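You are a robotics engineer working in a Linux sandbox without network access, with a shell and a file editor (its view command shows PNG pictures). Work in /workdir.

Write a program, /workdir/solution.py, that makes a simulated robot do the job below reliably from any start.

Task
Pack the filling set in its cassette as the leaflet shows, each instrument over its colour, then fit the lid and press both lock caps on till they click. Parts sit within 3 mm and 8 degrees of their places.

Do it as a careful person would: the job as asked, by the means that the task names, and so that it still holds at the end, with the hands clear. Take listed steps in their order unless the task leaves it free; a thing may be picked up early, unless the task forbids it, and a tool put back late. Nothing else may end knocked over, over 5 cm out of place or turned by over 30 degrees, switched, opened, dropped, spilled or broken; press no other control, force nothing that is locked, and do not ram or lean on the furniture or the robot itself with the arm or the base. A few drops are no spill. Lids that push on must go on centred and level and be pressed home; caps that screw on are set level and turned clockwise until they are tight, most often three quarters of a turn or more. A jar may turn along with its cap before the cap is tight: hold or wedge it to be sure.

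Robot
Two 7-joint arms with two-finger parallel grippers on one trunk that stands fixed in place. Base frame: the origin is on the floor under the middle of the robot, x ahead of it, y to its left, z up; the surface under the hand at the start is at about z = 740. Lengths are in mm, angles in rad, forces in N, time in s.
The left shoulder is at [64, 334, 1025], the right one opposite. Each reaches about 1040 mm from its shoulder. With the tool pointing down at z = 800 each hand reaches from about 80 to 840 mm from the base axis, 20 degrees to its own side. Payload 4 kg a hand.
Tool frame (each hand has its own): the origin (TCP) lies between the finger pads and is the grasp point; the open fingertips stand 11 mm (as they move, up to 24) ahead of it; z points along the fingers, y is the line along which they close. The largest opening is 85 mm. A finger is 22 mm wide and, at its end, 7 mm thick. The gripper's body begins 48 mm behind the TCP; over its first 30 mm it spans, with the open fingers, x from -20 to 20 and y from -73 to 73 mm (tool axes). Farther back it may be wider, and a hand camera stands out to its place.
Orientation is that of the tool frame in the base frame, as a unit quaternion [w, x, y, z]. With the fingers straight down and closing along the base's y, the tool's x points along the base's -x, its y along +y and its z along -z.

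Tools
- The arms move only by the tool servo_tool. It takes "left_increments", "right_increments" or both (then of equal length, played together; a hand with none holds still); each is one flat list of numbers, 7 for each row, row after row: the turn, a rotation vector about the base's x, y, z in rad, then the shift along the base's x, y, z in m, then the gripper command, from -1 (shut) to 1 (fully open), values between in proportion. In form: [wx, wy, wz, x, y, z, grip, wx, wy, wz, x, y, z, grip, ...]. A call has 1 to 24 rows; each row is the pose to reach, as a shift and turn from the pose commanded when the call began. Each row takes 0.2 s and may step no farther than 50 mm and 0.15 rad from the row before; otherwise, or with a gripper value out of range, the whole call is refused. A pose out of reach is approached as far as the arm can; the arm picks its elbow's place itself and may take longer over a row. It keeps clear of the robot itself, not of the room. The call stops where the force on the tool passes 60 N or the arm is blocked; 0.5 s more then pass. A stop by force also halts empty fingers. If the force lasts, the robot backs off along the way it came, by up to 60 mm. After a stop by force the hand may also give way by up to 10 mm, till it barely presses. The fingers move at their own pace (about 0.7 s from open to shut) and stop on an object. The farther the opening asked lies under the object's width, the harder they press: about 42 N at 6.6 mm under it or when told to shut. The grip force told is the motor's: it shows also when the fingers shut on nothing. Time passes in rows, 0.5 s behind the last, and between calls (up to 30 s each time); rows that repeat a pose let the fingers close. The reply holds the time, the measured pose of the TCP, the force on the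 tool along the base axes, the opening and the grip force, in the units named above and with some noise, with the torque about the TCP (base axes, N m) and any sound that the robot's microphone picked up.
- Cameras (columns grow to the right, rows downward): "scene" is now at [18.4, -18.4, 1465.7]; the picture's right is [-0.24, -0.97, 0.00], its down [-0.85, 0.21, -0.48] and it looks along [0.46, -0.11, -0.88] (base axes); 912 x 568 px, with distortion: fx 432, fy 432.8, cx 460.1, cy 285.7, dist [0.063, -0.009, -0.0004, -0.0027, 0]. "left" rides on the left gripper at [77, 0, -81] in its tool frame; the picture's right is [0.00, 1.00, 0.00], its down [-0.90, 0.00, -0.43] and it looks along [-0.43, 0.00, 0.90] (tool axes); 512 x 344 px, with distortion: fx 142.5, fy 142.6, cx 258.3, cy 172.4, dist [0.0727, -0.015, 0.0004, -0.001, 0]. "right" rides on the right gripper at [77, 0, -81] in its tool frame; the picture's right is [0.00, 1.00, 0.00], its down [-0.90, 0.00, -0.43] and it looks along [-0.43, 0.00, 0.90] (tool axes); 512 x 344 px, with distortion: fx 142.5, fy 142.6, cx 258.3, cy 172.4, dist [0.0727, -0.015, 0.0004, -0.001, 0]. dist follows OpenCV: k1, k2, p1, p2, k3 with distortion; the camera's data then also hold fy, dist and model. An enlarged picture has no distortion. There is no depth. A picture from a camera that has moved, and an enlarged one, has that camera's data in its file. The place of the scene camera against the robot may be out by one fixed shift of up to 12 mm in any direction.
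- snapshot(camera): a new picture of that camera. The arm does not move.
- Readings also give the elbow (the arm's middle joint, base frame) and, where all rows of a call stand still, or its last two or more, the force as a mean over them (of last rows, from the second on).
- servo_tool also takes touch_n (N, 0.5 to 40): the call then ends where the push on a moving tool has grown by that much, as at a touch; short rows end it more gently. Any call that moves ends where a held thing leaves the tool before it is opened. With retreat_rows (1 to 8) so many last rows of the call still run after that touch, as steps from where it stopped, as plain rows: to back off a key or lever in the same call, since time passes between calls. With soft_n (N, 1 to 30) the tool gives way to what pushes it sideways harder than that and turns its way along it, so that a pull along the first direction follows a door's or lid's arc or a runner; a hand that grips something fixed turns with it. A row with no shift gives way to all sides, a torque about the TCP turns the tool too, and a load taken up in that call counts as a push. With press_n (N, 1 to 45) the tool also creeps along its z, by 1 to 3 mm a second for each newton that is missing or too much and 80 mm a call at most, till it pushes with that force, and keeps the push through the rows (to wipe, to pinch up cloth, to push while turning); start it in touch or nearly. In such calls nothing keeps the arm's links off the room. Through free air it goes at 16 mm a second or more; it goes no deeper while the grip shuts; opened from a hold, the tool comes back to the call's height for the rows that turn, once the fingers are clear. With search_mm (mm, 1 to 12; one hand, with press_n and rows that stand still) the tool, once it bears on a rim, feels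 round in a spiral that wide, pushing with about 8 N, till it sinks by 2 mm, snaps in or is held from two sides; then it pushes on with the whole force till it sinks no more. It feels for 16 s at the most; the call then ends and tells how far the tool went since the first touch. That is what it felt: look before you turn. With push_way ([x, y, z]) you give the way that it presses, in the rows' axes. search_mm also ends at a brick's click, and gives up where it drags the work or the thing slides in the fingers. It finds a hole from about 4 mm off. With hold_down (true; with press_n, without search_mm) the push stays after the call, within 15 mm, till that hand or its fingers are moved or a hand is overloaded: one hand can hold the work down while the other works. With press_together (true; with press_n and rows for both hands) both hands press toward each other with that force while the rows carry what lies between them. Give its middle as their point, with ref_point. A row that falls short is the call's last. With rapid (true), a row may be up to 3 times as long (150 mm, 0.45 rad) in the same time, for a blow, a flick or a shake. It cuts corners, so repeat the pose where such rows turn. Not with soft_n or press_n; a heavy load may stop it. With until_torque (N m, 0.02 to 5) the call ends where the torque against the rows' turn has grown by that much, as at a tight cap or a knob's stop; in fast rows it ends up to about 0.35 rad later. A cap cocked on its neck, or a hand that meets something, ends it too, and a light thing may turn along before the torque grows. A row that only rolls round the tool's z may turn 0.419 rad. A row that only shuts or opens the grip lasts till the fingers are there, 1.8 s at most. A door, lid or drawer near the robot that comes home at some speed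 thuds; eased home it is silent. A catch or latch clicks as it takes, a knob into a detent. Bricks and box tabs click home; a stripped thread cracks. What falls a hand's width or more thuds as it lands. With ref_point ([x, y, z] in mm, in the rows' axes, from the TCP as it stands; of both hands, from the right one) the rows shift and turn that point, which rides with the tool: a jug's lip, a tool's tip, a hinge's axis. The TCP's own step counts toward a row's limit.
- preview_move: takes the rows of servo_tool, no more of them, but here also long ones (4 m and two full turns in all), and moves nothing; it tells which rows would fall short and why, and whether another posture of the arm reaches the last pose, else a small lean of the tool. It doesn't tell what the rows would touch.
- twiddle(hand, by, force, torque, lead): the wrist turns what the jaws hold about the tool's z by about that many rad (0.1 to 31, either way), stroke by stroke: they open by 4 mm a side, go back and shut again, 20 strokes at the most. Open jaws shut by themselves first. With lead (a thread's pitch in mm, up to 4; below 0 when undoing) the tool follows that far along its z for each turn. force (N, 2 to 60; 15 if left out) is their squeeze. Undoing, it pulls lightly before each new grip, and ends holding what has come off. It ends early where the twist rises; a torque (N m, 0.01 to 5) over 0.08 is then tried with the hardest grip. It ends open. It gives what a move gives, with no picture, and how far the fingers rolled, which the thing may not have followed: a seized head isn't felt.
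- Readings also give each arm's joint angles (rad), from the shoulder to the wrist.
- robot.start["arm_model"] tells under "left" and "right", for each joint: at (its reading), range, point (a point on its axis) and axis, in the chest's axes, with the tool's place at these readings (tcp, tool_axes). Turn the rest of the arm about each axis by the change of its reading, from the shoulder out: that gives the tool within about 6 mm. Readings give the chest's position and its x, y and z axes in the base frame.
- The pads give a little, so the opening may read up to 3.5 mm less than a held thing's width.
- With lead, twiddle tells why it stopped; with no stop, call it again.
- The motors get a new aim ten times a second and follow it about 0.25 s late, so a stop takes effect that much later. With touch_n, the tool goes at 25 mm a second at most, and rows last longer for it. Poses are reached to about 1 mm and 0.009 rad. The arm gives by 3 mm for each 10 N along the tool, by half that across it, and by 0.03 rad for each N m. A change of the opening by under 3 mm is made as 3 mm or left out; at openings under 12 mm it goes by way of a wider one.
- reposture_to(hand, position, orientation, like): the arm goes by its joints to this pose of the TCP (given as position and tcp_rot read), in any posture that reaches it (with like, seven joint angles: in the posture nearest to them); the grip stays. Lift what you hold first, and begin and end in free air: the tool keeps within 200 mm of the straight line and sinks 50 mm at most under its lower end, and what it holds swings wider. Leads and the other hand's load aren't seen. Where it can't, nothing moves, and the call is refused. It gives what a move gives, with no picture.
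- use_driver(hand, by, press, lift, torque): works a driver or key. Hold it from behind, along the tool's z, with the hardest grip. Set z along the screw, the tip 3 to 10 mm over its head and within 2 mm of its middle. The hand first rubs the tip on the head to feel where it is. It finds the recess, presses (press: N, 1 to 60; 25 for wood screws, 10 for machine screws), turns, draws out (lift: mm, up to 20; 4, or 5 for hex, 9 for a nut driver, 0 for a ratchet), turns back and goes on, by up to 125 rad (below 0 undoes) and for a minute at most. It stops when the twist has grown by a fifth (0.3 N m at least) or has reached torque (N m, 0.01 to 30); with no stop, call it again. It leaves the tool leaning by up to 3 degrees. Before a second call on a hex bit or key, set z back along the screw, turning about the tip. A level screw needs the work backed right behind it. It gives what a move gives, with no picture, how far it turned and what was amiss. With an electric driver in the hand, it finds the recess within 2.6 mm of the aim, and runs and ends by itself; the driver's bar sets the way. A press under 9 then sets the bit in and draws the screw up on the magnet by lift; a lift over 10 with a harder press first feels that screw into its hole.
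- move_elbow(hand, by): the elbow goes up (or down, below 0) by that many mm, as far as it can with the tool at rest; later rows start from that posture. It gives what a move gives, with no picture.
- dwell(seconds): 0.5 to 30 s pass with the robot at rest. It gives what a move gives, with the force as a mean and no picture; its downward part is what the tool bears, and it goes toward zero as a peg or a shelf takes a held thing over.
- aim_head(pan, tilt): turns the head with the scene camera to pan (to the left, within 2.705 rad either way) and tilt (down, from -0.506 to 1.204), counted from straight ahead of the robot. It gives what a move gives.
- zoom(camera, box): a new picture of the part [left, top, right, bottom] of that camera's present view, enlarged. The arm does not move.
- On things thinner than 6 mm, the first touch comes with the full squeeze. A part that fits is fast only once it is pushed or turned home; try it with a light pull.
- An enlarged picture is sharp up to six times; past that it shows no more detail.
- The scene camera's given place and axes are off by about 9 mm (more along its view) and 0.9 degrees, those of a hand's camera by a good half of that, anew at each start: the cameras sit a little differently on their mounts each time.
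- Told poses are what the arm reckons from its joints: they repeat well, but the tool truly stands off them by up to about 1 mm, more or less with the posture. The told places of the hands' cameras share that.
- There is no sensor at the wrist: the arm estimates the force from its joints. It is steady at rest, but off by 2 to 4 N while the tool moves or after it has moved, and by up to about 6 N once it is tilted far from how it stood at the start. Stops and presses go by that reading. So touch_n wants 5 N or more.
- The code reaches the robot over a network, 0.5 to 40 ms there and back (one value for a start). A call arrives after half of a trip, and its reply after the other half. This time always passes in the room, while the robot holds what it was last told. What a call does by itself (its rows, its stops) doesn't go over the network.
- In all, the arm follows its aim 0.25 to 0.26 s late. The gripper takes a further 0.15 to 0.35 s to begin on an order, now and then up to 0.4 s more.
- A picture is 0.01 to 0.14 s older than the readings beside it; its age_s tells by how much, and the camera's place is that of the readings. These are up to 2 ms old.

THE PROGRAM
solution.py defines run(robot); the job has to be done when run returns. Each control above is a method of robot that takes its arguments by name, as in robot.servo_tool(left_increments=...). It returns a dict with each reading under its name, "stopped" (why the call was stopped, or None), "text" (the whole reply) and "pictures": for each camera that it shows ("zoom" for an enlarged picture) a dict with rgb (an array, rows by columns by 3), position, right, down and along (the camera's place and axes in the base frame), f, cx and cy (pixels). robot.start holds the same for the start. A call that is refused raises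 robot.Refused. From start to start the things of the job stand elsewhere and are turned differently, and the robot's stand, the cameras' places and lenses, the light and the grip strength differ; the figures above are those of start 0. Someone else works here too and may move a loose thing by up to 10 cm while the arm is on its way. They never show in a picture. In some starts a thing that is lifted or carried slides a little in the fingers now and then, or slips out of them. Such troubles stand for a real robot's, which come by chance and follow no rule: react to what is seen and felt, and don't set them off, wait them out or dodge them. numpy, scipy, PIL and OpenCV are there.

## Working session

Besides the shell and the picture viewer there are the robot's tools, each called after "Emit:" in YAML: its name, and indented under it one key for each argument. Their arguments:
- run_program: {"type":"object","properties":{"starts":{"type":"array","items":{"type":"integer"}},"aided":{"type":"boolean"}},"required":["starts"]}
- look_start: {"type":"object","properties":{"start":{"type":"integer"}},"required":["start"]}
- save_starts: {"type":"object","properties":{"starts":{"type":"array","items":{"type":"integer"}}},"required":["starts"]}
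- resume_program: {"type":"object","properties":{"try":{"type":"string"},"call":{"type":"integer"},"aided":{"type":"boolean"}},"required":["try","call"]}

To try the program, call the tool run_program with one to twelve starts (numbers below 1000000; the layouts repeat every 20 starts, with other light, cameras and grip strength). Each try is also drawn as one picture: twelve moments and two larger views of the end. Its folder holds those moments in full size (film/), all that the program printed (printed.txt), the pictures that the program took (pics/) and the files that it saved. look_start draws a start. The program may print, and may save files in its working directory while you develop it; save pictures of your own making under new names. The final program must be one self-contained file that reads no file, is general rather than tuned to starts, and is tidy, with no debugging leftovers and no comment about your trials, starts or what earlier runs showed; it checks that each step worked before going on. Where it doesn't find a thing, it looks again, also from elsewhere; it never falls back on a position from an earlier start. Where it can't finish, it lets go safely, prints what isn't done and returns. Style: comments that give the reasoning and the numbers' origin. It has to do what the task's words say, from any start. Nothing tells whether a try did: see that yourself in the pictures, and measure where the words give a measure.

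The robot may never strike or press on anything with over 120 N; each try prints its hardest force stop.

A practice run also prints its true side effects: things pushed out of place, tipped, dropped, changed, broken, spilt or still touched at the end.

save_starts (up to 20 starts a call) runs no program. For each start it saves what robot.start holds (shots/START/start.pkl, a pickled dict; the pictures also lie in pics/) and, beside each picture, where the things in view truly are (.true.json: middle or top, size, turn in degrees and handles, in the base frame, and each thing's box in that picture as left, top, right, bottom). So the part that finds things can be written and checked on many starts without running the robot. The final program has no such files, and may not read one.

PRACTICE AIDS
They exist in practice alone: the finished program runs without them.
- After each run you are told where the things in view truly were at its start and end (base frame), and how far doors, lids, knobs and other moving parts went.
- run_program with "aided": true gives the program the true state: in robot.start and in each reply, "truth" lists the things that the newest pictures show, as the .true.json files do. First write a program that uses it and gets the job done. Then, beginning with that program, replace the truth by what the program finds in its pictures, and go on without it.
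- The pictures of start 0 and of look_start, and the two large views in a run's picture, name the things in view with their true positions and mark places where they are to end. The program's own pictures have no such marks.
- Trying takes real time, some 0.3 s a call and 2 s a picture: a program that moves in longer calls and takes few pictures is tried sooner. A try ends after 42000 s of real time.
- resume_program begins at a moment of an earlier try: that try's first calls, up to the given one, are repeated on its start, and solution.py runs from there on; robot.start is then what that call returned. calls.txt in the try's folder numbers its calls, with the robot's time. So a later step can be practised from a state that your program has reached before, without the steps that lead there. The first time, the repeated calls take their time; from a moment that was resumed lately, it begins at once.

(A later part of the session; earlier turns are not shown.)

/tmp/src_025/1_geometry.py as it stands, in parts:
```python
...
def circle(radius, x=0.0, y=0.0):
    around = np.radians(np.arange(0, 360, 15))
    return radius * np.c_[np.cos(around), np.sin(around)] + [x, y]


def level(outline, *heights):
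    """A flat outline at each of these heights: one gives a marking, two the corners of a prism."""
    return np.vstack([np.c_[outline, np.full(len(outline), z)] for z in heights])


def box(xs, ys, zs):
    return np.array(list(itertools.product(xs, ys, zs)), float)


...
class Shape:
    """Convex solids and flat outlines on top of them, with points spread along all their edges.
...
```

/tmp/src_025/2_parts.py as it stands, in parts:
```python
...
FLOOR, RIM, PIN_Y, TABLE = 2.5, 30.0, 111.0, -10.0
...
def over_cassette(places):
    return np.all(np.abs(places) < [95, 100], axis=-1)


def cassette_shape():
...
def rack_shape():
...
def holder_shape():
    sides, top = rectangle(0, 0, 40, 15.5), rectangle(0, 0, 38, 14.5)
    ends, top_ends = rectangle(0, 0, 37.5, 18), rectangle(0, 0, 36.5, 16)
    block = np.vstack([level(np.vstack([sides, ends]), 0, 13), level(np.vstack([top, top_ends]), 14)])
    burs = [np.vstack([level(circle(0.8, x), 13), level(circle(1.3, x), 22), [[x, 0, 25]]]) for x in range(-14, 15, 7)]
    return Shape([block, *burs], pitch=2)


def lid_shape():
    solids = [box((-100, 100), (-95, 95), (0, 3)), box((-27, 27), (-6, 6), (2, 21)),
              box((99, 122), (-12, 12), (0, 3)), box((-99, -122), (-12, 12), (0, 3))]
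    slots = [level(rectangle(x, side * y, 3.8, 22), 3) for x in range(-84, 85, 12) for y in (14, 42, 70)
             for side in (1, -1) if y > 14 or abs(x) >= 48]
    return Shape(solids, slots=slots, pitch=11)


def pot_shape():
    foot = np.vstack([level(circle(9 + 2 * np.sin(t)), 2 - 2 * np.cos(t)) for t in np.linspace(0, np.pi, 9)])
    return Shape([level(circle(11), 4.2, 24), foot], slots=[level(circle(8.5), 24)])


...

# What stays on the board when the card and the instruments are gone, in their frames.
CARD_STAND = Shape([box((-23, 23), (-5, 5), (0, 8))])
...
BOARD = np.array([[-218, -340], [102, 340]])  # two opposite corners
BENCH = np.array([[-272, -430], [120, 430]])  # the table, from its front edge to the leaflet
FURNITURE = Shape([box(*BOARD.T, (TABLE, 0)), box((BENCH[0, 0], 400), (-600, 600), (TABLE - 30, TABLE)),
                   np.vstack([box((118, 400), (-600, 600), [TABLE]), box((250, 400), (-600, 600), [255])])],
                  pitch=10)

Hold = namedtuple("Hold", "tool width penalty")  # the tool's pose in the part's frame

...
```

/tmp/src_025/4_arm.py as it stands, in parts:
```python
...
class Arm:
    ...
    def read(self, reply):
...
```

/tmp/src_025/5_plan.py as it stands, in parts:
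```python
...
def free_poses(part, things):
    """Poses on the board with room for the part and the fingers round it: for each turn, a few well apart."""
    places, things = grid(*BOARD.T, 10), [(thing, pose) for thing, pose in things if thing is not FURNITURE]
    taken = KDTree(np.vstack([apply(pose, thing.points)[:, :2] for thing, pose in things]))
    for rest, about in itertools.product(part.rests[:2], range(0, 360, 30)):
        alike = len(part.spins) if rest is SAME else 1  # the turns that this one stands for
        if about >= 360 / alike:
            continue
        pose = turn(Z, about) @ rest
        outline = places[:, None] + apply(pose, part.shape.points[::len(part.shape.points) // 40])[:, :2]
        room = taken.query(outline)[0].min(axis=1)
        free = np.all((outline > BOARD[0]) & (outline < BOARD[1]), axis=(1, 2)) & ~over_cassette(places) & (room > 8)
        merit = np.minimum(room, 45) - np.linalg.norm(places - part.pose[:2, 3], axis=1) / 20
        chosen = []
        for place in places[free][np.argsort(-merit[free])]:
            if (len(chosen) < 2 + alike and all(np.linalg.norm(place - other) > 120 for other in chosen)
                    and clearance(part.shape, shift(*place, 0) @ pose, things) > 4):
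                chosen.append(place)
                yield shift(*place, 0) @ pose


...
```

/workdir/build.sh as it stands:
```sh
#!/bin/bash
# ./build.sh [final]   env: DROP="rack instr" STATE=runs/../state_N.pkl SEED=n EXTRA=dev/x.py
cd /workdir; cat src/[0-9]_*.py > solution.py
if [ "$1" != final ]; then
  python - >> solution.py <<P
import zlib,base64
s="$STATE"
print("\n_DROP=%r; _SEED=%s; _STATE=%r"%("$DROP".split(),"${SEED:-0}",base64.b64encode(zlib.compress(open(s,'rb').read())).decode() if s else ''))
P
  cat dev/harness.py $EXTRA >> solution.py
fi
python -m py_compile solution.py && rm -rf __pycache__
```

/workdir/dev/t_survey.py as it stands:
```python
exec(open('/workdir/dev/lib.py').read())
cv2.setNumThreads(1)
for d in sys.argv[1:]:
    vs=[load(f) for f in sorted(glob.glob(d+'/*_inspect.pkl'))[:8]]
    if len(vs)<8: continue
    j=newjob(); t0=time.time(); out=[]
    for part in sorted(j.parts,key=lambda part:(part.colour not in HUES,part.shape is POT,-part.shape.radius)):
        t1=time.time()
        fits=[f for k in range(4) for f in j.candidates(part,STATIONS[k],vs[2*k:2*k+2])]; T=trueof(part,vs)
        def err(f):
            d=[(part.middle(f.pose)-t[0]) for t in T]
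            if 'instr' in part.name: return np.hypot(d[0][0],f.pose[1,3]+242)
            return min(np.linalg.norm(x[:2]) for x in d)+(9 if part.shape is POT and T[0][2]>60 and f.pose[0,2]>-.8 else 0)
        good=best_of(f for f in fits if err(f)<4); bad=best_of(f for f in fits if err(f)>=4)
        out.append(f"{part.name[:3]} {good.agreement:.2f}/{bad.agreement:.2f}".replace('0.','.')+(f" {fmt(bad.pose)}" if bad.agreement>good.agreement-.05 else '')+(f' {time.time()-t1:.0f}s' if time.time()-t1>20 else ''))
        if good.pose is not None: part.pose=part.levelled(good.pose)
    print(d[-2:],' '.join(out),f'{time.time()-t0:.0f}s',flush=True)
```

```bash
cd /workdir; export OMP_NUM_THREADS=1; cat dev/lib.py | head -20; (timeout 560 python dev/t_plan.py > /tmp/plan_old.txt 2>&1); cat /tmp/plan_old.txt | cut -c1-330
```

```text
import glob,pickle,os,time,sys
exec(''.join(open(f).read() for f in sorted(glob.glob('/workdir/src/[0-9]_*.py'))))
np.set_printoptions(precision=2,suppress=True,linewidth=200)
@lru_cache(None)
def castof(d,hand):
    V=[load(f,np.ones(3)) for f in sorted(glob.glob(d+'/*calibrate.pkl'))]; V=[v for v in V if v.hand==hand]
    return colour_cast(V) if V else np.ones(3)
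def load(f,cast=None):
    if '*' in f: f=glob.glob(f)[0]
    p=pickle.load(open(f,'rb'))
    v=View(p['pic'],p['frame'],p['T'],p['width'],p['mount'],cast if cast is not None else p['cast'] if 'cast' in p else castof(os.path.dirname(f),p['hand'])); v.truth=p.get('truth'); v.hand=p.get('hand'); v.name=f.split('start')[-1][:-4]; v.p=p
    return v
def fmt(p): return 'None' if p is None else f"({p[0,3]:.1f},{p[1,3]:.1f},{p[2,3]:.1f}|{yaw(p):.0f} t{angle(p[:3,2],Z):.0f})"
def newjob():
    j=Job.__new__(Job); j.contents,j.lid,j.caps=filling_set(); j.parts=[*j.contents,j.lid,*j.caps]; j.fixtures=[(FURNITURE,SAME),(CASSETTE,SAME),(RIMS,SAME)]; j.begun=False; return j
def jobat(v):
    j=newjob()
    for p,q,k in zip(j.parts,v.p['poses'],v.p['packed']): p.pose,p.packed=q,k
    for f in v.p['fixtures'][3:]: j.fixtures.append((CRADLE if f[2,3]>3 else CARD_STAND,f))
    return j
0 [474. -85.] red :r l23/23|oran:r l11/11|yell:r l11/11|gree:r l11/11|blue:r l11/11|purp:r l11/11|pot:l l15/15|lock:l l15/15|lock:l l15/15 13s
1 [474. -35.] red :r l23/23|oran:r l11/11|yell:r l11/11|gree:r l11/11|blue:r l11/11|purp:r l11/11|pot:l l1/30 p1|lock:l l15/15|lock:l l15/15 13s
2 [474.  15.] red :r l23/23|oran:r l11/11|yell:r l11/11|gree:r l11/11|blue:r l11/11|purp:r l11/11|pot:l l15/15|lock:l l15/15|lock:l l15/15 13s
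3 [524. -85.] red :r l23/23|oran:r l11/11|yell:r l11/11|gree:r l11/11|blue:r l11/11|purp:r l11/11|pot:l l15/15 13s
4 [574. -85.] red :r l23/23|oran:r l11/11|yell:r l11/11|gree:r l11/11|blue:r l11/11|purp:r l11/11|lock:l l15/15 14s
5 [524.  15.] red :r l23/23|oran:r l11/11|yell:r l11/11|gree:r l11/11|blue:r l11/11|purp:r l11/11|lock:l l15/15|lock:l l15/15 15s
6 [524.  15.] red :r l23/23|oran:r l11/11|yell:r l11/11|gree:r l11/11|blue:r l11/11|purp:r l11/11 14s
7 [524. -85.] red :r l23/23|oran:r l11/11|yell:r l11/11|gree:r l11/11|blue:r l11/11|purp:r l11/11|pot:l l15/15 14s
8 [524. -85.] red :r l23/23|oran:r l11/11|yell:r l11/11|gree:r l11/11|blue:r l11/11|purp:r l11/11|pot:r l16/30 w22->(62.0,-150.0,0.0|-90 t0)|pot:r|bur :r p1 32s
9 [474. -35.] red :r l23/23|oran:r l11/11|yell:r l11/11|gree:r l11/11|blue:r l11/11|purp:r l11/11|pot:l l15/15|lock:l l15/15|lock:l l15/15 13s
10 [474. -35.] red :r l23/23|oran:r l11/11|yell:r l11/11|gree:r l11/11|blue:r l11/11|purp:r l11/11|pot:l l14/15 w22->(-185.1,127.8,11.0|-120 t90)|pot:l l45/45 g1.6/3.9 w22->(52.0,-150.0,0.0|90 t0)|pot:r|lock:l l15/15|lock:l l15/15 54s
11 [474. -35.] red :r l23/23|oran:r l11/11|yell:r l11/11|gree:r l11/11|blue:r l11/11|purp:r l11/11|lock:l l15/15|lock:l l15/15 14s
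12 [474. -35.] red :r l23/23|oran:r l11/11|yell:r l11/11|gree:r l11/11|blue:r l11/11|purp:r l11/11|pot:l l15/15|lock:l l15/15 13s
13 [474. -35.] red :r l23/23|oran:r l11/11|yell:r l11/11|gree:r l11/11|blue:r l11/11|purp:r l11/11|lock:l l15/15 15s
14 [574.  15.] red :r l23/23|oran:r l11/11|yell:r l11/11|gree:r l11/11|blue:r l11/11|purp:r l11/11|pot:l l46/45 g1.5/4.4 w22->(-198.0,-150.0,0.0|90 t0)|pot:r|bur :l p1 32s
15 [474. -85.] red :r l23/23|oran:r l11/11|yell:r l11/11|gree:r l11/11|blue:r l11/11|purp:r l11/11|pot:r l13/45 w22->(62.0,-150.0,0.0|-90 t0)|pot:r|lock:l l15/15|lock:l l15/15 32s
16 [474.  15.] red :r l23/23|oran:r l11/11|yell:r l11/11|gree:r l11/11|blue:r l11/11|purp:r l11/11|pot:l l15/15|lock:l l15/15|lock:l l15/15 14s
17 [574. -35.] red :r l23/23|oran:r l11/11|yell:r l11/11|gree:r l11/11|blue:r l11/11|purp:r l11/11|pot:l w22->(-198.0,-154.1,11.0|-90 t90)|pot:l l45/45 g1.6/3.9 w22->(62.0,-150.0,0.0|90 t0)|pot:r|bur :r w18->(-48.0,-150.0,0.0|-120 t0)|bur :r 76s
18 [474. -35.] red :r l23/23|oran:r l11/11|yell:r l11/11|gree:r l11/11|blue:r l11/11|purp:r l11/11|pot:l l15/15|lock:l l15/15 13s
19 [674. -35.] red :r l27/27 g1.1/-0.0|oran:r l11/11|purp:r l15/15|card:r l20/20|pot:r l15/15|bur :l l15/15 p1|lid:l l10/10|lock:l l15/15 12s
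```

```bash
cd /workdir; export OMP_NUM_THREADS=1; python - <<'E'
p='src/2_parts.py'; s=open(p).read()
old=s[s.index('def pot_shape():'):s.index('# What stays on the board')]
new='''def bulge(radius, depth, low, high):
    """A disc with a rounded edge, which stands out by that depth half way up."""
    return np.vstack([level(circle(radius - depth + depth * np.sin(t)), low + (high - low) * (1 - np.cos(t)) / 2)
                      for t in np.linspace(0, np.pi, 9)])


CASSETTE, RACK, HOLDER, LID = cassette_shape(), rack_shape(), holder_shape(), lid_shape()
CARD = Shape([box((-18, 18), (-0.9, 0.9), (0, 24))], pitch=2)
POT = Shape([level(circle(11), 4.2, 24), bulge(11, 2, 0, 4)], slots=[level(circle(8.5), 24)])
CAP = Shape([level(circle(9), 0, 10), bulge(9, 1.8, 10, 15)])

'''
s=s.replace(old,new)
old=s[s.index('FURNITURE = Shape('):s.index('Hold = namedtuple')]
new='''FURNITURE = Shape([box(*BOARD.T, (TABLE, 0)), box((BENCH[0, 0], 400), (-600, 600), (TABLE - 30, TABLE)),
                   np.vstack([box((118, 400), (-600, 600), [TABLE]), box((250, 400), (-600, 600), [255])]),  # leaflet
                   box((118, 400), (230, 600), (TABLE, 80))], pitch=10)  # linen tub

'''
s=s.replace(old,new)
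open(p,'w').write(s)
p='src/5_plan.py'; s=open(p).read()
s=s.replace("free = np.all((outline > BOARD[0]) & (outline < BOARD[1]), axis=(1, 2)) & ~over_cassette(places) & (room > 8)",
"free = np.all((outline > BOARD[0] + 5) & (outline < BOARD[1] - 5), axis=(1, 2))\n        free &= ~over_cassette(places) & (room > 8)")
open(p,'w').write(s)
E
grep -n "bulge\|pot_shape" src/*.py; (timeout 570 python dev/t_plan.py 0 1 8 10 14 15 17 19 > /tmp/plan_new.txt 2>&1); cut -c1-330 /tmp/plan_new.txt | sed 's/red :r l23.23.oran:r l11.11.yell:r l11.11.gree:r l11.11.blue:r l11.11.purp:r l11.11//'
```

```text
src/2_parts.py:65:def bulge(radius, depth, low, high):
src/2_parts.py:73:POT = Shape([level(circle(11), 4.2, 24), bulge(11, 2, 0, 4)], slots=[level(circle(8.5), 24)])
src/2_parts.py:74:CAP = Shape([level(circle(9), 0, 10), bulge(9, 1.8, 10, 15)])
0 [474. -85.] |pot:l l15/15|lock:l l15/15|lock:l l15/15 14s
1 [474. -35.] |pot:l l1/30 p1|lock:l l15/15|lock:l l15/15 13s
8 [524. -85.] |pot:r l16/30 w22->(62.0,-150.0,0.0|-90 t0)|pot:r|bur :r p1 34s
10 [474. -35.] |pot:l l14/15 w22->(-185.1,127.8,11.0|-120 t90)|pot:l l45/45 g1.6/3.9 w22->(52.0,-150.0,0.0|90 t0)|pot:r|lock:l l15/15|lock:l l15/15 51s
14 [574.  15.] |pot:l l46/45 g1.5/4.4 w22->(-198.0,-150.0,0.0|90 t0)|pot:r|bur :l p1 30s
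15 [474. -85.] |pot:r l13/45 w22->(62.0,-150.0,0.0|-90 t0)|pot:r|lock:l l15/15|lock:l l15/15 27s
17 [574. -35.] |pot:l w22->(-195.1,37.8,11.0|-120 t90)|pot:l l45/45 g1.6/3.9 w22->(62.0,-150.0,0.0|90 t0)|pot:r|bur :r w18->(42.0,-150.0,0.0|60 t0)|bur :r 72s
19 [674. -35.] red :r l27/27 g1.1/-0.0|oran:r l11/11|purp:r l15/15|card:r l20/20|pot:r l15/15|bur :l l15/15 p1|lid:l l10/10|lock:l l15/15 10s
```

```bash
cd /workdir; export OMP_NUM_THREADS=1; ls runs | tail -12; cat dev/summary.sh; cat dev/lib.py | tail -8; timeout 500 python dev/t_survey.py runs/019_start121 runs/019_start134 2>&1 | cut -c1-400
```

```text
018_start115
018_start117
019_start121
019_start128
019_start134
019_start137
020_start121
021_start121
022_start121
023_start121
024_start121
025_start121
#!/bin/bash
# one line per notable event
for d in "$@"; do echo "== $d $(tail -1 $d/log.txt | cut -c1-40) feels: $(awk '/ plan /{if(n)printf "%s%d ",nm,n; nm=substr($0,index($0,"plan")+5,2); n=0} / feel /{if(nm!="")n++} END{printf "%s%d",nm,n}' $d/log.txt)"
grep -E "FAIL|FIND|UNFIN|pressed False|   ! " $d/log.txt | grep -v "heard: snap" | cut -c1-${W:-150} | head -${N:-8}; done
    k=out/(2*mm*v.scale(point)); im=draw(v,items,k); c=((v.project(point)+.5)*k).astype(int)
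    im=cv2.copyMakeBorder(im,out,out,out,out,cv2.BORDER_CONSTANT); c=np.clip(c,-out//2,np.array(im.shape[1::-1])-out*5//2+out)+out
    im=im[c[1]-out//2:c[1]+out//2,c[0]-out//2:c[0]+out//2].copy(); cv2.putText(im,label or v.name,(3,14),0,0.45,(255,255,0),1); return im
def sheet(ims,out,cols):
    H=max(i.shape[0] for i in ims);W=max(i.shape[1] for i in ims)
    rows=(len(ims)+cols-1)//cols; M=np.zeros((H*rows,W*cols,3),np.uint8)
    for k,i in enumerate(ims): M[k//cols*H:k//cols*H+i.shape[0],k%cols*W:k%cols*W+i.shape[1]]=i
    cv2.imwrite(out,M[...,::-1])
21 red .88/.45 ora .84/.59 yel .84/.56 gre .62/.56 blu .79/.42 pur .75/.22 bur .72/.17 lid .90/.77 not .70/.58 34s not .68/.55 33s car .75/.46 loc .73/.44 loc .69/.44 pot .52/.32 25s 154s
34 red .87/.37 ora .88/.52 yel .86/.53 gre .65/.45 blu .80/.47 pur .76/.27 bur .73/.45 lid .91/.74 not .65/.55 31s not .65/.55 32s car .80/.45 loc .64/.49 loc .62/.49 pot .64/.38 24s 151s
```

```bash
cd /workdir; ./build.sh; tail -n +1 solution.py | wc -l; grep -n "^_DROP" solution.py | cut -c1-100; df -h /workdir | tail -1; du -sh runs
```

```text
1526
1420:_DROP=[]; _SEED=0; _STATE=''
/dev/vda        252G  4.4G   77G   6% /
2.9G	runs
```

Emit:
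run_program:
  starts: [143,150,155,159]
  aided: false

```text
start 143: the program ran to its end; ended at 738 s after 658 calls; force stops 0; side effects: none; picture: runs/026_start143/film.png
truly, at the start (base frame, mm): small bur holder middle [402.0, -169.0, 762.0], turned 95.0 degrees; small steel pot middle [308.0, -272.0, 762.0], turned 30.0 degrees; indicator card middle [341.0, -150.0, 762.0], turned -90.0 degrees; notched rack middle [388.0, -30.0, 759.0], turned 0.0 degrees; notched rack middle [348.0, 11.0, 759.0], turned -8.0 degrees; red handled mirror middle [411.0, -341.0, 763.0], turned -90.0 degrees; orange handled probe middle [501.0, -340.0, 763.0], turned -90.0 degrees; yellow handled probe middle [590.0, -340.0, 763.0], turned -90.0 degrees; green handled excavator middle [366.0, -327.0, 763.0], turned -90.0 degrees; blue handled plugger middle [546.0, -327.0, 763.0], turned -90.0 degrees; purple handled burnisher middle [456.0, -327.0, 763.0], turned -90.0 degrees; slotted steel lid middle [499.0, 153.0, 760.0], turned 0.0 degrees; lock cap middle [338.0, 185.0, 757.0], turned -90.0 degrees; lock cap middle [340.0, 144.0, 757.0], turned 26.0 degrees; work board middle [466.0, -85.0, 751.0], turned -90.0 degrees; filling set cassette middle [524.0, -85.0, 771.0], turned -90.0 degrees
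truly, at the end (base frame, mm): small bur holder middle [601.0, -29.0, 765.0], turned 90.0 degrees; small steel pot middle [601.0, -148.0, 765.0], turned 149.0 degrees; indicator card middle [601.0, -91.0, 765.0], turned -90.0 degrees; notched rack middle [510.0, -43.0, 762.0], turned -90.0 degrees; notched rack middle [510.0, -127.0, 762.0], turned -90.0 degrees; red handled mirror middle [449.0, -99.0, 766.0], turned -90.0 degrees; orange handled probe middle [474.0, -97.0, 766.0], turned -90.0 degrees; yellow handled probe middle [496.0, -97.0, 766.0], turned -90.0 degrees; green handled excavator middle [522.0, -84.0, 766.0], turned -90.0 degrees; blue handled plugger middle [546.0, -85.0, 766.0], turned -90.0 degrees; purple handled burnisher middle [570.0, -85.0, 766.0], turned -90.0 degrees; slotted steel lid middle [524.0, -84.0, 790.0], turned -90.0 degrees; lock cap middle [524.0, 26.0, 791.0], turned -90.0 degrees; lock cap middle [524.0, -196.0, 791.0], turned -4.0 degrees; orange t-shirt middle [775.0, 320.0, 779.0], its own corners (two of the hem, then the upper outer ends) [[694.0, 325.0, 746.0], [770.0, 343.0, 745.0], [791.0, 222.0, 745.0], [714.0, 393.0, 747.0]], the middle of its top edge [867.0, 267.0, 746.0], 17% lying open; linen tub middle [766.0, 310.0, 782.0], turned -90.0 degrees
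The set is packed and locked.

start 150: the program ran to its end; ended at 1048 s after 885 calls; force stops 0; side effects: none; picture: runs/026_start150/film.png
truly, at the start (base frame, mm): small bur holder middle [341.0, -100.0, 762.0], turned -90.0 degrees; small steel pot middle [226.0, -160.0, 751.0], turned -91.0 degrees; indicator card middle [291.0, -100.0, 762.0], turned -90.0 degrees; notched rack middle [338.0, 20.0, 759.0], turned 0.0 degrees; notched rack middle [288.0, 20.0, 759.0], turned 0.0 degrees; red handled mirror middle [361.0, -291.0, 763.0], turned -90.0 degrees; orange handled probe middle [451.0, -290.0, 763.0], turned -90.0 degrees; yellow handled probe middle [540.0, -289.0, 763.0], turned -90.0 degrees; green handled excavator middle [316.0, -277.0, 763.0], turned -90.0 degrees; blue handled plugger middle [496.0, -277.0, 763.0], turned -90.0 degrees; purple handled burnisher middle [406.0, -277.0, 763.0], turned -90.0 degrees; slotted steel lid middle [449.0, 203.0, 760.0], turned 0.0 degrees; lock cap middle [288.0, 235.0, 757.0], turned -90.0 degrees; lock cap middle [288.0, 165.0, 757.0], turned -90.0 degrees; filling set cassette middle [474.0, -35.0, 771.0], turned -90.0 degrees; leaflet middle [703.0, -52.0, 873.0], turned -86.0 degrees
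truly, at the end (base frame, mm): small bur holder middle [551.0, 21.0, 765.0], turned -90.0 degrees; small steel pot middle [551.0, -99.0, 765.0], turned 40.0 degrees; indicator card middle [551.0, -42.0, 765.0], turned -90.0 degrees; notched rack middle [459.0, -77.0, 762.0], turned -90.0 degrees; notched rack middle [459.0, 6.0, 762.0], turned -90.0 degrees; red handled mirror middle [399.0, -49.0, 766.0], turned -90.0 degrees; orange handled probe middle [423.0, -49.0, 766.0], turned -90.0 degrees; yellow handled probe middle [445.0, -48.0, 766.0], turned -90.0 degrees; green handled excavator middle [471.0, -36.0, 766.0], turned -90.0 degrees; blue handled plugger middle [495.0, -37.0, 766.0], turned -90.0 degrees; purple handled burnisher middle [519.0, -36.0, 766.0], turned -90.0 degrees; slotted steel lid middle [474.0, -35.0, 790.0], turned -90.0 degrees; lock cap middle [474.0, 76.0, 791.0], turned -25.0 degrees; lock cap middle [474.0, -146.0, 791.0], turned -44.0 degrees; orange t-shirt middle [725.0, 370.0, 779.0], its own corners (two of the hem, then the upper outer ends) [[644.0, 375.0, 746.0], [720.0, 393.0, 745.0], [741.0, 272.0, 745.0], [664.0, 443.0, 747.0]], the middle of its top edge [817.0, 318.0, 746.0], 17% lying open; linen tub middle [716.0, 360.0, 782.0], turned -90.0 degrees
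The set is packed and locked.

start 155: the program ran to its end; ended at 686 s after 567 calls; force stops 0; side effects: none; picture: runs/026_start155/film.png
truly, at the start (base frame, mm): small bur holder middle [341.0, -150.0, 762.0], turned -90.0 degrees; small steel pot middle [243.0, -229.0, 756.0], turned 119.0 degrees; indicator card middle [291.0, -150.0, 762.0], turned -90.0 degrees; notched rack middle [338.0, -30.0, 759.0], turned 0.0 degrees; notched rack middle [292.0, -1.0, 759.0], turned 173.0 degrees; red handled mirror middle [361.0, -341.0, 763.0], turned -90.0 degrees; orange handled probe middle [451.0, -340.0, 763.0], turned -90.0 degrees; yellow handled probe middle [540.0, -340.0, 763.0], turned -90.0 degrees; green handled excavator middle [316.0, -327.0, 763.0], turned -90.0 degrees; blue handled plugger middle [496.0, -327.0, 763.0], turned -90.0 degrees; purple handled burnisher middle [406.0, -327.0, 763.0], turned -90.0 degrees; slotted steel lid middle [449.0, 153.0, 760.0], turned 0.0 degrees; lock cap middle [302.0, 215.0, 757.0], turned 93.0 degrees; lock cap middle [295.0, 138.0, 757.0], turned 23.0 degrees; work board middle [416.0, -85.0, 751.0], turned -90.0 degrees; filling set cassette middle [474.0, -85.0, 771.0], turned -90.0 degrees
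truly, at the end (base frame, mm): small bur holder middle [552.0, -29.0, 765.0], turned -90.0 degrees; small steel pot middle [552.0, -148.0, 765.0], turned 150.0 degrees; notched rack middle [459.0, -42.0, 762.0], turned -90.0 degrees; notched rack middle [459.0, -126.0, 762.0], turned 90.0 degrees; red handled mirror middle [400.0, -99.0, 766.0], turned -90.0 degrees; orange handled probe middle [423.0, -98.0, 766.0], turned -90.0 degrees; yellow handled probe middle [446.0, -97.0, 766.0], turned -90.0 degrees; green handled excavator middle [471.0, -85.0, 766.0], turned -90.0 degrees; blue handled plugger middle [495.0, -86.0, 766.0], turned -90.0 degrees; purple handled burnisher middle [519.0, -85.0, 766.0], turned -90.0 degrees; slotted steel lid middle [474.0, -85.0, 790.0], turned -90.0 degrees; lock cap middle [475.0, -196.0, 791.0], turned -177.0 degrees; lock cap middle [474.0, 26.0, 791.0], turned 61.0 degrees; orange t-shirt middle [725.0, 320.0, 779.0], its own corners (two of the hem, then the upper outer ends) [[644.0, 325.0, 746.0], [720.0, 343.0, 745.0], [741.0, 222.0, 745.0], [664.0, 393.0, 747.0]], the middle of its top edge [817.0, 267.0, 746.0], 17% lying open; linen tub middle [716.0, 310.0, 782.0], turned -90.0 degrees; filling set cassette middle [474.0, -85.0, 771.0], turned -90.0 degrees
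The set is packed and locked.

start 159: the program ran to its end; ended at 610 s after 518 calls; force stops 0; side effects: none; picture: runs/026_start159/film.png
truly, at the start (base frame, mm): small bur holder middle [541.0, -100.0, 762.0], turned -90.0 degrees; small steel pot middle [653.0, -189.0, 762.0], turned 66.0 degrees; indicator card middle [491.0, -100.0, 762.0], turned -90.0 degrees; notched rack middle [538.0, 20.0, 759.0], turned 0.0 degrees; notched rack middle [488.0, 20.0, 759.0], turned 0.0 degrees; red handled mirror middle [561.0, -291.0, 763.0], turned -90.0 degrees; orange handled probe middle [651.0, -290.0, 763.0], turned -90.0 degrees; yellow handled probe middle [740.0, -289.0, 763.0], turned -90.0 degrees; green handled excavator middle [516.0, -277.0, 763.0], turned -90.0 degrees; blue handled plugger middle [696.0, -277.0, 763.0], turned -90.0 degrees; purple handled burnisher middle [606.0, -277.0, 763.0], turned -90.0 degrees; slotted steel lid middle [646.0, 226.0, 760.0], turned 179.0 degrees; lock cap middle [490.0, 257.0, 757.0], turned -130.0 degrees; lock cap middle [479.0, 184.0, 757.0], turned -136.0 degrees; work board middle [616.0, -35.0, 751.0], turned -90.0 degrees; filling set cassette middle [674.0, -35.0, 771.0], turned -90.0 degrees
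truly, at the end (base frame, mm): small bur holder middle [541.0, -100.0, 762.0], turned -90.0 degrees; small steel pot middle [653.0, -189.0, 762.0], turned 66.0 degrees; indicator card middle [491.0, -100.0, 762.0], turned -90.0 degrees; notched rack middle [659.0, -76.0, 762.0], turned -90.0 degrees; notched rack middle [659.0, 7.0, 762.0], turned -90.0 degrees; red handled mirror middle [599.0, -49.0, 766.0], turned -90.0 degrees; orange handled probe middle [622.0, -48.0, 766.0], turned -90.0 degrees; yellow handled probe middle [646.0, -47.0, 766.0], turned -90.0 degrees; green handled excavator middle [671.0, -34.0, 766.0], turned -90.0 degrees; blue handled plugger middle [695.0, -35.0, 766.0], turned -90.0 degrees; purple handled burnisher middle [606.0, -277.0, 763.0], turned -90.0 degrees; slotted steel lid middle [646.0, 226.0, 760.0], turned 179.0 degrees; lock cap middle [490.0, 257.0, 757.0], turned -130.0 degrees; lock cap middle [479.0, 184.0, 757.0], turned -136.0 degrees; work board middle [616.0, -35.0, 751.0], turned -90.0 degrees
Stopped: the purple instrument can't be gripped where it lies
Not done: purple instrument, card, pot, bur holder, lid, lock cap, lock cap
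```

```bash
cd /workdir; dev/summary.sh runs/026_*; tail -40 runs/026_start159/log.txt | cut -c1-260
```

```text
== runs/026_start143 [ 658  738.4] end 1341s feels: no9 no4 re1 or1 ye3 gr3 bl3 pu3 ca2 po1 bu3 li1 lo3 lo3
[ 423  486.1] TAKE FAILED card
[ 427  489.0] FIND card (-182.3,-64.7,0.0|-90.1 t0) []
== runs/026_start150 [ 885 1048.0] end 1848s feels: no22 no1 no1 re1 or1 ye1 gr1 bl1 pu1 ca2 po1 po1 po1 bu22 bu1 li1 lo3 lo3
[  91  157.8] FIND pot (-235.5,-123.4,1.0|-175.8 t90) []
[ 238  292.0] LOWER FAILED notched rack 11.5
[ 257  313.3] FIND notched rack (-134.8,55.0,0.0|90.1 t0) []
[ 711  851.9] LOWER FAILED bur holder 40.0
[ 729  873.1] FIND bur holder (-133.2,-64.7,0.0|89.9 t0) []
== runs/026_start155 [ 567  685.8] end 1195s feels: no1 no1 re1 or1 ye1 gr1 bl1 pu1 ca3 po1 po1 bu1 li1 lo8 lo3
[  97  160.7] FIND pot (-225.0,-144.0,-5.0|-179.1 t32) []
== runs/026_start159 [ 518  610.4] end 1053s feels: no1 no22 no1 no3 re1 or1 ye1 gr1 bl1
[  93  153.4] TAKE FAILED notched rack
[  97  156.3] FIND notched rack (-112.7,74.5,0.0|91.0 t0) []
[  98  156.3]    ! preview_move None ['right hand would fall short: row 7, 8, 9 (row 7: joint 6 at its end (1 is at the shoulder); short by 29.0 mm an
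[  99  156.3]    ! preview_move None ['right hand would fall short: row 7, 8, 9 (row 7: joint 6 at its end (1 is at the shoulder); short by 29.0 mm an
[ 102  174.0]    ! preview_move None ['left hand would fall short: row 8, 9, 10, 11, 12 (row 8: joint 6 at its end (1 is at the shoulder); short by 23
[ 103  174.0]    ! preview_move None ['left hand would fall short: row 8, 9, 10, 11, 12 (row 8: joint 6 at its end (1 is at the shoulder); short by 23
[ 132  207.2]    ! preview_move None ['right hand would fall short: row 6, 7, 8 (row 6: joint 7 at its end (1 is at the shoulder); short by 29.0 mm an
[ 133  207.2]    ! preview_move None ['right hand would fall short: row 6, 7, 8 (row 6: joint 7 at its end (1 is at the shoulder); short by 27.0 mm an
[ 433  518.4]    feel 0.43 off [0.43 0.59] lag 2.43 F [-3.3, -0.5, 4.6] w 9.2
[ 435  520.9]    grip 12.5 12.5 0.1
[ 438  523.3]    follow #45 0.71 (-51.0,0.0,15.5|-90.0 t0) -> (-50.2,-0.4,15.5|-90.2 t0)
[ 438  523.3] packed orange instrument (-50.2,-0.4,15.5|-90.2 t0)
[ 439  523.3] plan yellow instrument right (67.2,-241.9,13.0|-89.9 t0) (-27.0,0.0,15.5|-90.0 t0) w 9 lean 0 0
[ 441  526.6]    follow #46 0.85 (67.2,-241.9,13.0|-89.9 t0) -> (68.5,-241.8,13.0|-89.9 t0)
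[ 443  528.6]    follow #47 0.85 (68.5,-241.8,13.0|-89.9 t0) -> (68.4,-241.5,13.0|-89.9 t0)
[ 445  532.3]    grip 0 9.2 21.2
[ 448  536.1]      inhand 0.64 [-0.1, -0.7, -0.1, -0.0, -0.0, -0.0] slid 0.81 [2.6, -1.1, -4.9, 0.0, 2.4, -0.3]
[ 448  536.1]    follow #48 0.80 (0.0,0.0,0.0|-0.0 t0) -> (0.3,0.3,0.0|-0.0 t0)
[ 449  537.4]      held (-26.5,-0.1,64.5|-90.1 t0) [-26.5  -0.1  64.5] 9.2 []
[ 458  545.6]    feel 0.42 off [0.08 0.32] lag 2.42 F [-1.4, -0.8, 3.7] w 9.2
[ 460  547.8]    grip 12.5 12.5 0.1
[ 463  550.3]    follow #49 0.72 (-27.0,0.0,15.5|-90.0 t0) -> (-26.8,0.1,15.5|-90.0 t0)
[ 463  550.3] packed yellow instrument (-26.8,0.1,15.5|-90.0 t0)
[ 464  550.3] plan green instrument right (-157.8,-242.0,13.0|-90.2 t0) (-3.0,0.0,15.5|-90.0 t0) w 9 lean 0 0
[ 466  553.7]    follow #50 0.77 (-157.8,-242.0,13.0|-90.2 t0) -> (-156.8,-242.4,13.0|-89.9 t0)
[ 468  555.7]    follow #51 0.75 (-156.8,-242.4,13.0|-89.9 t0) -> (-156.6,-242.2,13.0|-89.9 t0)
[ 470  559.0]    grip 0 9.2 21.7
[ 473  562.9]      inhand 0.59 [0.2, -0.4, 0.1, 0.0, -0.0, 0.1] slid 0.71 [3.7, -1.4, -7.5, 0.0, 3.5, 0.0]
[ 473  562.9]    follow #52 0.73 (0.0,0.0,0.0|-0.0 t0) -> (-0.3,0.5,0.0|0.0 t0)
[ 474  564.2]      held (-2.0,-0.6,64.9|-89.5 t0) [-2.  -0.6 64.9] 9.2 []
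[ 483  572.4]    feel 0.37 off [0.19 0.1 ] lag 2.37 F [-2.3, 0.0, 5.6] w 9.2
[ 485  575.0]    grip 12.5 12.5 0.0
[ 488  577.5]    follow #53 0.65 (-3.0,0.0,15.5|-90.0 t0) -> (-2.7,0.3,15.5|-90.1 t0)
[ 488  577.5] packed green instrument (-2.7,0.3,15.5|-90.1 t0)
[ 489  577.5] plan blue instrument right (22.3,-241.8,13.0|-89.9 t0) (21.0,0.0,15.5|-90.0 t0) w 9 lean 0 0
[ 491  580.8]    follow #54 0.78 (22.3,-241.8,13.0|-89.9 t0) -> (23.3,-242.3,13.0|-89.9 t0)
[ 493  582.8]    follow #55 0.77 (23.3,-242.3,13.0|-89.9 t0) -> (23.5,-242.2,13.0|-89.9 t0)
[ 495  586.1]    grip 0 9.6 21.9
[ 498  589.8]      inhand 0.60 [0.0, -0.6, -0.0, 0.0, 0.0, 0.2] slid 0.70 [2.2, -1.2, -5.0, 0.0, 2.2, 0.2]
[ 498  589.8]    follow #56 0.72 (0.0,0.0,0.0|-0.0 t0) -> (0.1,-0.6,0.0|-0.1 t0)
[ 499  591.1]      held (21.9,0.2,64.8|-90.0 t0) [21.9  0.2 64.8] 9.2 []
[ 508  599.3]    feel 0.75 off [0.39 0.32] lag 2.75 F [-2.1, -0.2, 5.2] w 9.2
[ 510  601.6]    grip 12.5 12.5 0.0
[ 513  604.1]    follow #57 0.72 (21.0,0.0,15.5|-90.0 t0) -> (21.8,-0.1,15.5|-89.7 t0)
[ 513  604.1] packed blue instrument (21.8,-0.1,15.5|-89.7 t0)
[ 514  604.1]    ! preview_move None ['right hand would fall short: row 4, 5, 6, 7, 8 (row 4: joint 7 at its end (1 is at the shoulder); short by 9.0 mm and 0.716 rad; another posture of the arm reaches the last pose)']
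[ 515  604.1]    ! preview_move None ['right hand would fall short: row 4, 5, 6, 7, 8 (row 4: joint 7 at its end (1 is at the shoulder); short by 9.0 mm and 0.716 rad; another posture of the arm reaches the last pose)']
[ 518  610.4] end 1053s
```

```bash
cd /workdir; grep -v "feel " runs/026_start159/log.txt | sed -n '1,200p' | cut -c1-330 | awk '$2+0<440 || 1' | sed -n '1,4p;30,100p' | cut -c1-250
```

```text
[  35   54.1] cal left [ 3.79 -1.69  1.21 -0.   -0.19  0.11] [673.15 -35.05 750.07] -0.16
[  42   67.3] inspect [-70.  70.   0.] () left
[  46   70.2] inspect [-70. 250.   0.] () left
[  78  105.1] cal right [-0.5  -4.44  9.74  0.45  0.32  0.17] [673.81 -32.84 750.17] -0.02
[  86  116.4]    spot #17 card ['0.39(-65.1,-187.9,0.0|-79.6 t0)', '0.34(-106.3,-224.8,0.0|-89.9 t0)']
[  86  116.4]    spot #17 pot ['0.44(-194.7,220.7,5.0|-50.8 t32)', '0.28(-205.1,229.1,-11.0|-47.7 t38)']
[  86  116.4]    spot #17 pot ['0.63(-20.9,-153.7,0.0|1.6 t0)', '0.23(-132.1,5.0,11.0|76.6 t90)']
[  86  116.4]    spot #17 pot ['0.66(-20.9,-154.2,0.0|0.9 t0)', '0.33(-206.3,-313.6,1.0|9.1 t90)']
[  86  116.4]    spot #17 lock cap ['0.62(-194.4,218.6,0.0|-1.0 t0)', '0.41(-207.1,228.9,9.0|-36.8 t90)']
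[  86  116.4]    spot #17 lock cap ['0.68(-184.3,292.1,0.0|-2.7 t0)', '0.63(-195.4,219.2,0.0|1.8 t0)']
[  86  116.4]    spot #17 lock cap ['0.41(-217.3,-232.7,9.0|16.1 t90)', '0.29(-222.2,-243.7,-1.0|30.8 t90)']
[  86  116.4]    spot #17 lock cap ['0.33(-216.7,-318.4,9.0|15.9 t90)', '0.33(-223.5,-320.9,-1.0|19.1 t90)']
[  86  116.4]    spot #17 lock cap ['0.62(-194.4,218.6,0.0|-1.0 t0)', '0.41(-207.1,228.9,9.0|-36.8 t90)']
[  86  116.4]    spot #17 lock cap ['0.63(-195.4,219.2,0.0|1.8 t0)', '0.36(-43.3,193.0,9.0|-1.0 t90)']
[  86  116.4]    spot #17 lock cap ['0.41(-217.3,-232.7,9.0|16.1 t90)', '0.29(-222.2,-243.7,-1.0|30.8 t90)']
[  86  116.4]    spot #17 lock cap ['0.33(-216.7,-318.4,9.0|15.9 t90)', '0.33(-223.5,-320.9,-1.0|19.1 t90)']
[  86  116.4] survey [('notc', '(-135.7,54.8,0.0|90.0 t0)'), ('notc', '(-185.6,54.9,0.0|-90.0 t0)'), ('red ', '(-112.5,-242.4,13.0|-90.0 t0)'), ('oran', '(-22.7,-242.0,13.0|-89.9 t0)'), ('yell', '(67.2,-241.9,13.0|-89.9 t0)'), ('gree', '(-157.8,-242.
[  87  116.4] plan notched rack right (-135.7,54.8,0.0|90.0 t0) (-15.0,-42.0,2.5|-0.0 t0) w 12 lean 0 0
[  90  150.0]    follow #18 0.71 (-135.7,54.8,0.0|90.0 t0) -> (-135.7,55.6,0.0|89.9 t0)
[  92  152.1]    follow #19 0.65 (-135.7,55.6,0.0|89.9 t0) -> (-112.6,74.9,0.0|91.1 t0)
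[  93  153.4] TAKE FAILED notched rack
[  97  156.3] inspect [-135.74   54.77    0.  ] () right
[  97  156.3]    spot #21 notched rack ['0.62(-112.7,74.5,0.0|91.0 t0)', '0.52(-112.3,50.5,0.0|91.0 t0)']
[  97  156.3] FIND notched rack (-112.7,74.5,0.0|91.0 t0) []
[  98  156.3]    ! preview_move None ['right hand would fall short: row 7, 8, 9 (row 7: joint 6 at its end (1 is at the shoulder); short by 29.0 mm and 0.716 rad; another posture of the arm reaches the last pose)']
[  99  156.3]    ! preview_move None ['right hand would fall short: row 7, 8, 9 (row 7: joint 6 at its end (1 is at the shoulder); short by 29.0 mm and 0.716 rad; another posture of the arm reaches the last pose)']
[ 102  174.0]    ! preview_move None ['left hand would fall short: row 8, 9, 10, 11, 12 (row 8: joint 6 at its end (1 is at the shoulder); short by 23.0 mm and 0.977 rad; another posture of the arm reaches the last pose)']
[ 103  174.0]    ! preview_move None ['left hand would fall short: row 8, 9, 10, 11, 12 (row 8: joint 6 at its end (1 is at the shoulder); short by 23.0 mm and 0.977 rad; another posture of the arm reaches the last pose)']
[ 105  175.2] plan notched rack right (-112.7,74.5,0.0|91.0 t0) (-138.0,60.0,0.0|90.0 t0) w 61.8 lean 45 45
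[ 111  184.3]    follow #22 0.74 (-112.7,74.5,0.0|91.0 t0) -> (-114.5,74.3,0.0|90.8 t0)
[ 113  187.1]    follow #23 0.53 (-114.5,74.3,0.0|90.8 t0) -> (-114.9,74.5,0.0|91.1 t0)
[ 115  191.0]    grip 0 59.7 21.0
[ 128  204.8]    grip 65.3 65.3 0.2
[ 131  207.2]    follow #24 0.63 (-138.0,60.0,0.0|90.0 t0) -> (-138.0,61.3,0.0|89.7 t0)
[ 132  207.2]    ! preview_move None ['right hand would fall short: row 6, 7, 8 (row 6: joint 7 at its end (1 is at the shoulder); short by 29.0 mm and 1.833 rad; another posture of the arm reaches the last pose)']
[ 133  207.2]    ! preview_move None ['right hand would fall short: row 6, 7, 8 (row 6: joint 7 at its end (1 is at the shoulder); short by 27.0 mm and 1.745 rad; another posture of the arm reaches the last pose)']
[ 134  207.2]    ! preview_move None ['right hand would fall short: row 6, 7, 8 (row 6: joint 7 at its end (1 is at the shoulder); short by 27.0 mm and 1.745 rad; another posture of the arm reaches the last pose)']
[ 135  207.2] plan notched rack right (-138.0,61.3,0.0|-90.3 t0) (-15.0,-42.0,2.5|180.0 t0) w 12 lean 10 10
[ 139  213.1]    follow #25 0.76 (-138.0,61.3,0.0|-90.3 t0) -> (-135.3,61.7,0.0|-90.0 t0)
[ 141  215.2]    follow #26 0.74 (-135.3,61.7,0.0|-90.0 t0) -> (-135.1,61.7,0.0|-90.0 t0)
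[ 143  218.7]    grip 0 11.6 21.7
[ 147  224.3]      inhand 0.54 [-0.4, -0.5, 0.0, -0.1, 0.1, -0.0] slid 0.57 [-1.2, -0.7, 0.9, 0.8, -0.4, -0.2]
[ 147  224.3]    follow #27 0.73 (0.0,0.0,0.0|-0.0 t0) -> (0.0,0.0,0.0|-0.1 t0)
[ 148  225.6]      held (-15.0,-43.1,60.2|-179.9 t0) [-15.  -43.1  64.2] 11.6 []
[ 293  350.7] LOWER FAILED notched rack 11.6
[ 307  367.2]    grip 15.5 15.5 0.2
[ 316  379.3] inspect [-135.02   61.85    0.  ] () left
[ 316  379.3]    spot #29 notched rack ['0.65(-135.3,61.9,0.0|-90.3 t0)', '0.52(-135.2,85.9,0.0|-90.3 t0)']
[ 316  379.3] FIND notched rack (-135.3,61.9,0.0|-90.3 t0) []
[ 319  394.0] plan notched rack right (-135.3,61.9,0.0|-90.3 t0) (-15.0,-42.0,2.5|180.0 t0) w 12 lean 0 0
[ 322  398.1]    follow #30 0.75 (-135.3,61.9,0.0|-90.3 t0) -> (-135.6,62.4,0.0|-90.3 t0)
[ 324  400.1]    follow #31 0.72 (-135.6,62.4,0.0|-90.3 t0) -> (-135.8,62.4,0.0|-90.2 t0)
[ 326  403.5]    grip 0 11.6 21.8
[ 330  409.1]      inhand 0.62 [-0.4, -1.1, -0.5, 0.2, -0.0, -0.1] slid 0.63 [-0.4, -1.2, -0.8, 0.6, 0.0, -0.1]
[ 330  409.1]    follow #32 0.77 (0.0,0.0,0.0|-0.0 t0) -> (-0.4,0.6,0.0|0.0 t0)
[ 331  410.4]      held (-14.3,-42.9,59.3|-179.9 t0) [-14.3 -42.9  63.3] 11.6 []
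[ 342  421.5]    grip 15.5 15.5 0.1
[ 345  423.9]    follow #33 0.57 (-15.0,-42.0,2.5|180.0 t0) -> (-15.3,-42.0,2.5|179.9 t0)
[ 345  423.9] packed notched rack (-15.3,-42.0,2.5|179.9 t0)
[ 346  423.9] plan notched rack right (-185.6,54.9,0.0|90.0 t0) (-15.0,42.0,2.5|-0.0 t0) w 12 lean 0 0
[ 349  428.1]    follow #34 0.76 (-185.6,54.9,0.0|90.0 t0) -> (-186.0,54.6,0.0|90.0 t0)
[ 351  430.1]    follow #35 0.71 (-186.0,54.6,0.0|90.0 t0) -> (-186.1,54.4,0.0|90.0 t0)
[ 353  433.6]    grip 0 11.6 21.8
[ 357  439.2]      inhand 0.56 [-0.9, -1.1, -0.7, 0.2, -0.0, -0.0] slid 0.60 [-1.1, -1.4, -0.9, 1.7, -0.3, -0.2]
[ 357  439.2]    follow #36 0.76 (0.0,0.0,0.0|-0.0 t0) -> (-0.3,-0.2,0.0|-0.0 t0)
[ 358  440.5]      held (-13.7,40.3,59.2|-0.3 t0) [-13.7  40.3  63.2] 11.6 []
[ 384  464.0]    grip 15.5 15.5 0.1
[ 387  466.5]    follow #37 0.62 (-15.0,42.0,2.5|-0.0 t0) -> (-15.7,40.9,2.5|0.3 t0)
[ 387  466.5] packed notched rack (-15.7,40.9,2.5|0.3 t0)
[ 388  466.5] plan red instrument right (-112.5,-242.4,13.0|-90.0 t0) (-75.0,0.0,15.5|-90.0 t0) w 9 lean 27 27
[ 393  474.0]    follow #38 0.86 (-112.5,-242.4,13.0|-90.0 t0) -> (-111.4,-242.7,13.0|-89.8 t0)
[ 395  476.4]    follow #39 0.84 (-111.4,-242.7,13.0|-89.8 t0) -> (-111.9,-243.0,13.0|-89.9 t0)
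[ 397  479.7]    grip 0 9.6 21.5
[ 400  483.5]      inhand 0.74 [0.0, -0.5, -0.0, -0.1, -0.0, 0.2] slid 0.80 [-0.1, -0.4, 1.8, -0.1, -2.7, 0.5]
[ 400  483.5]    follow #40 0.82 (0.0,0.0,0.0|-0.0 t0) -> (0.4,-0.1,0.0|0.1 t0)
```

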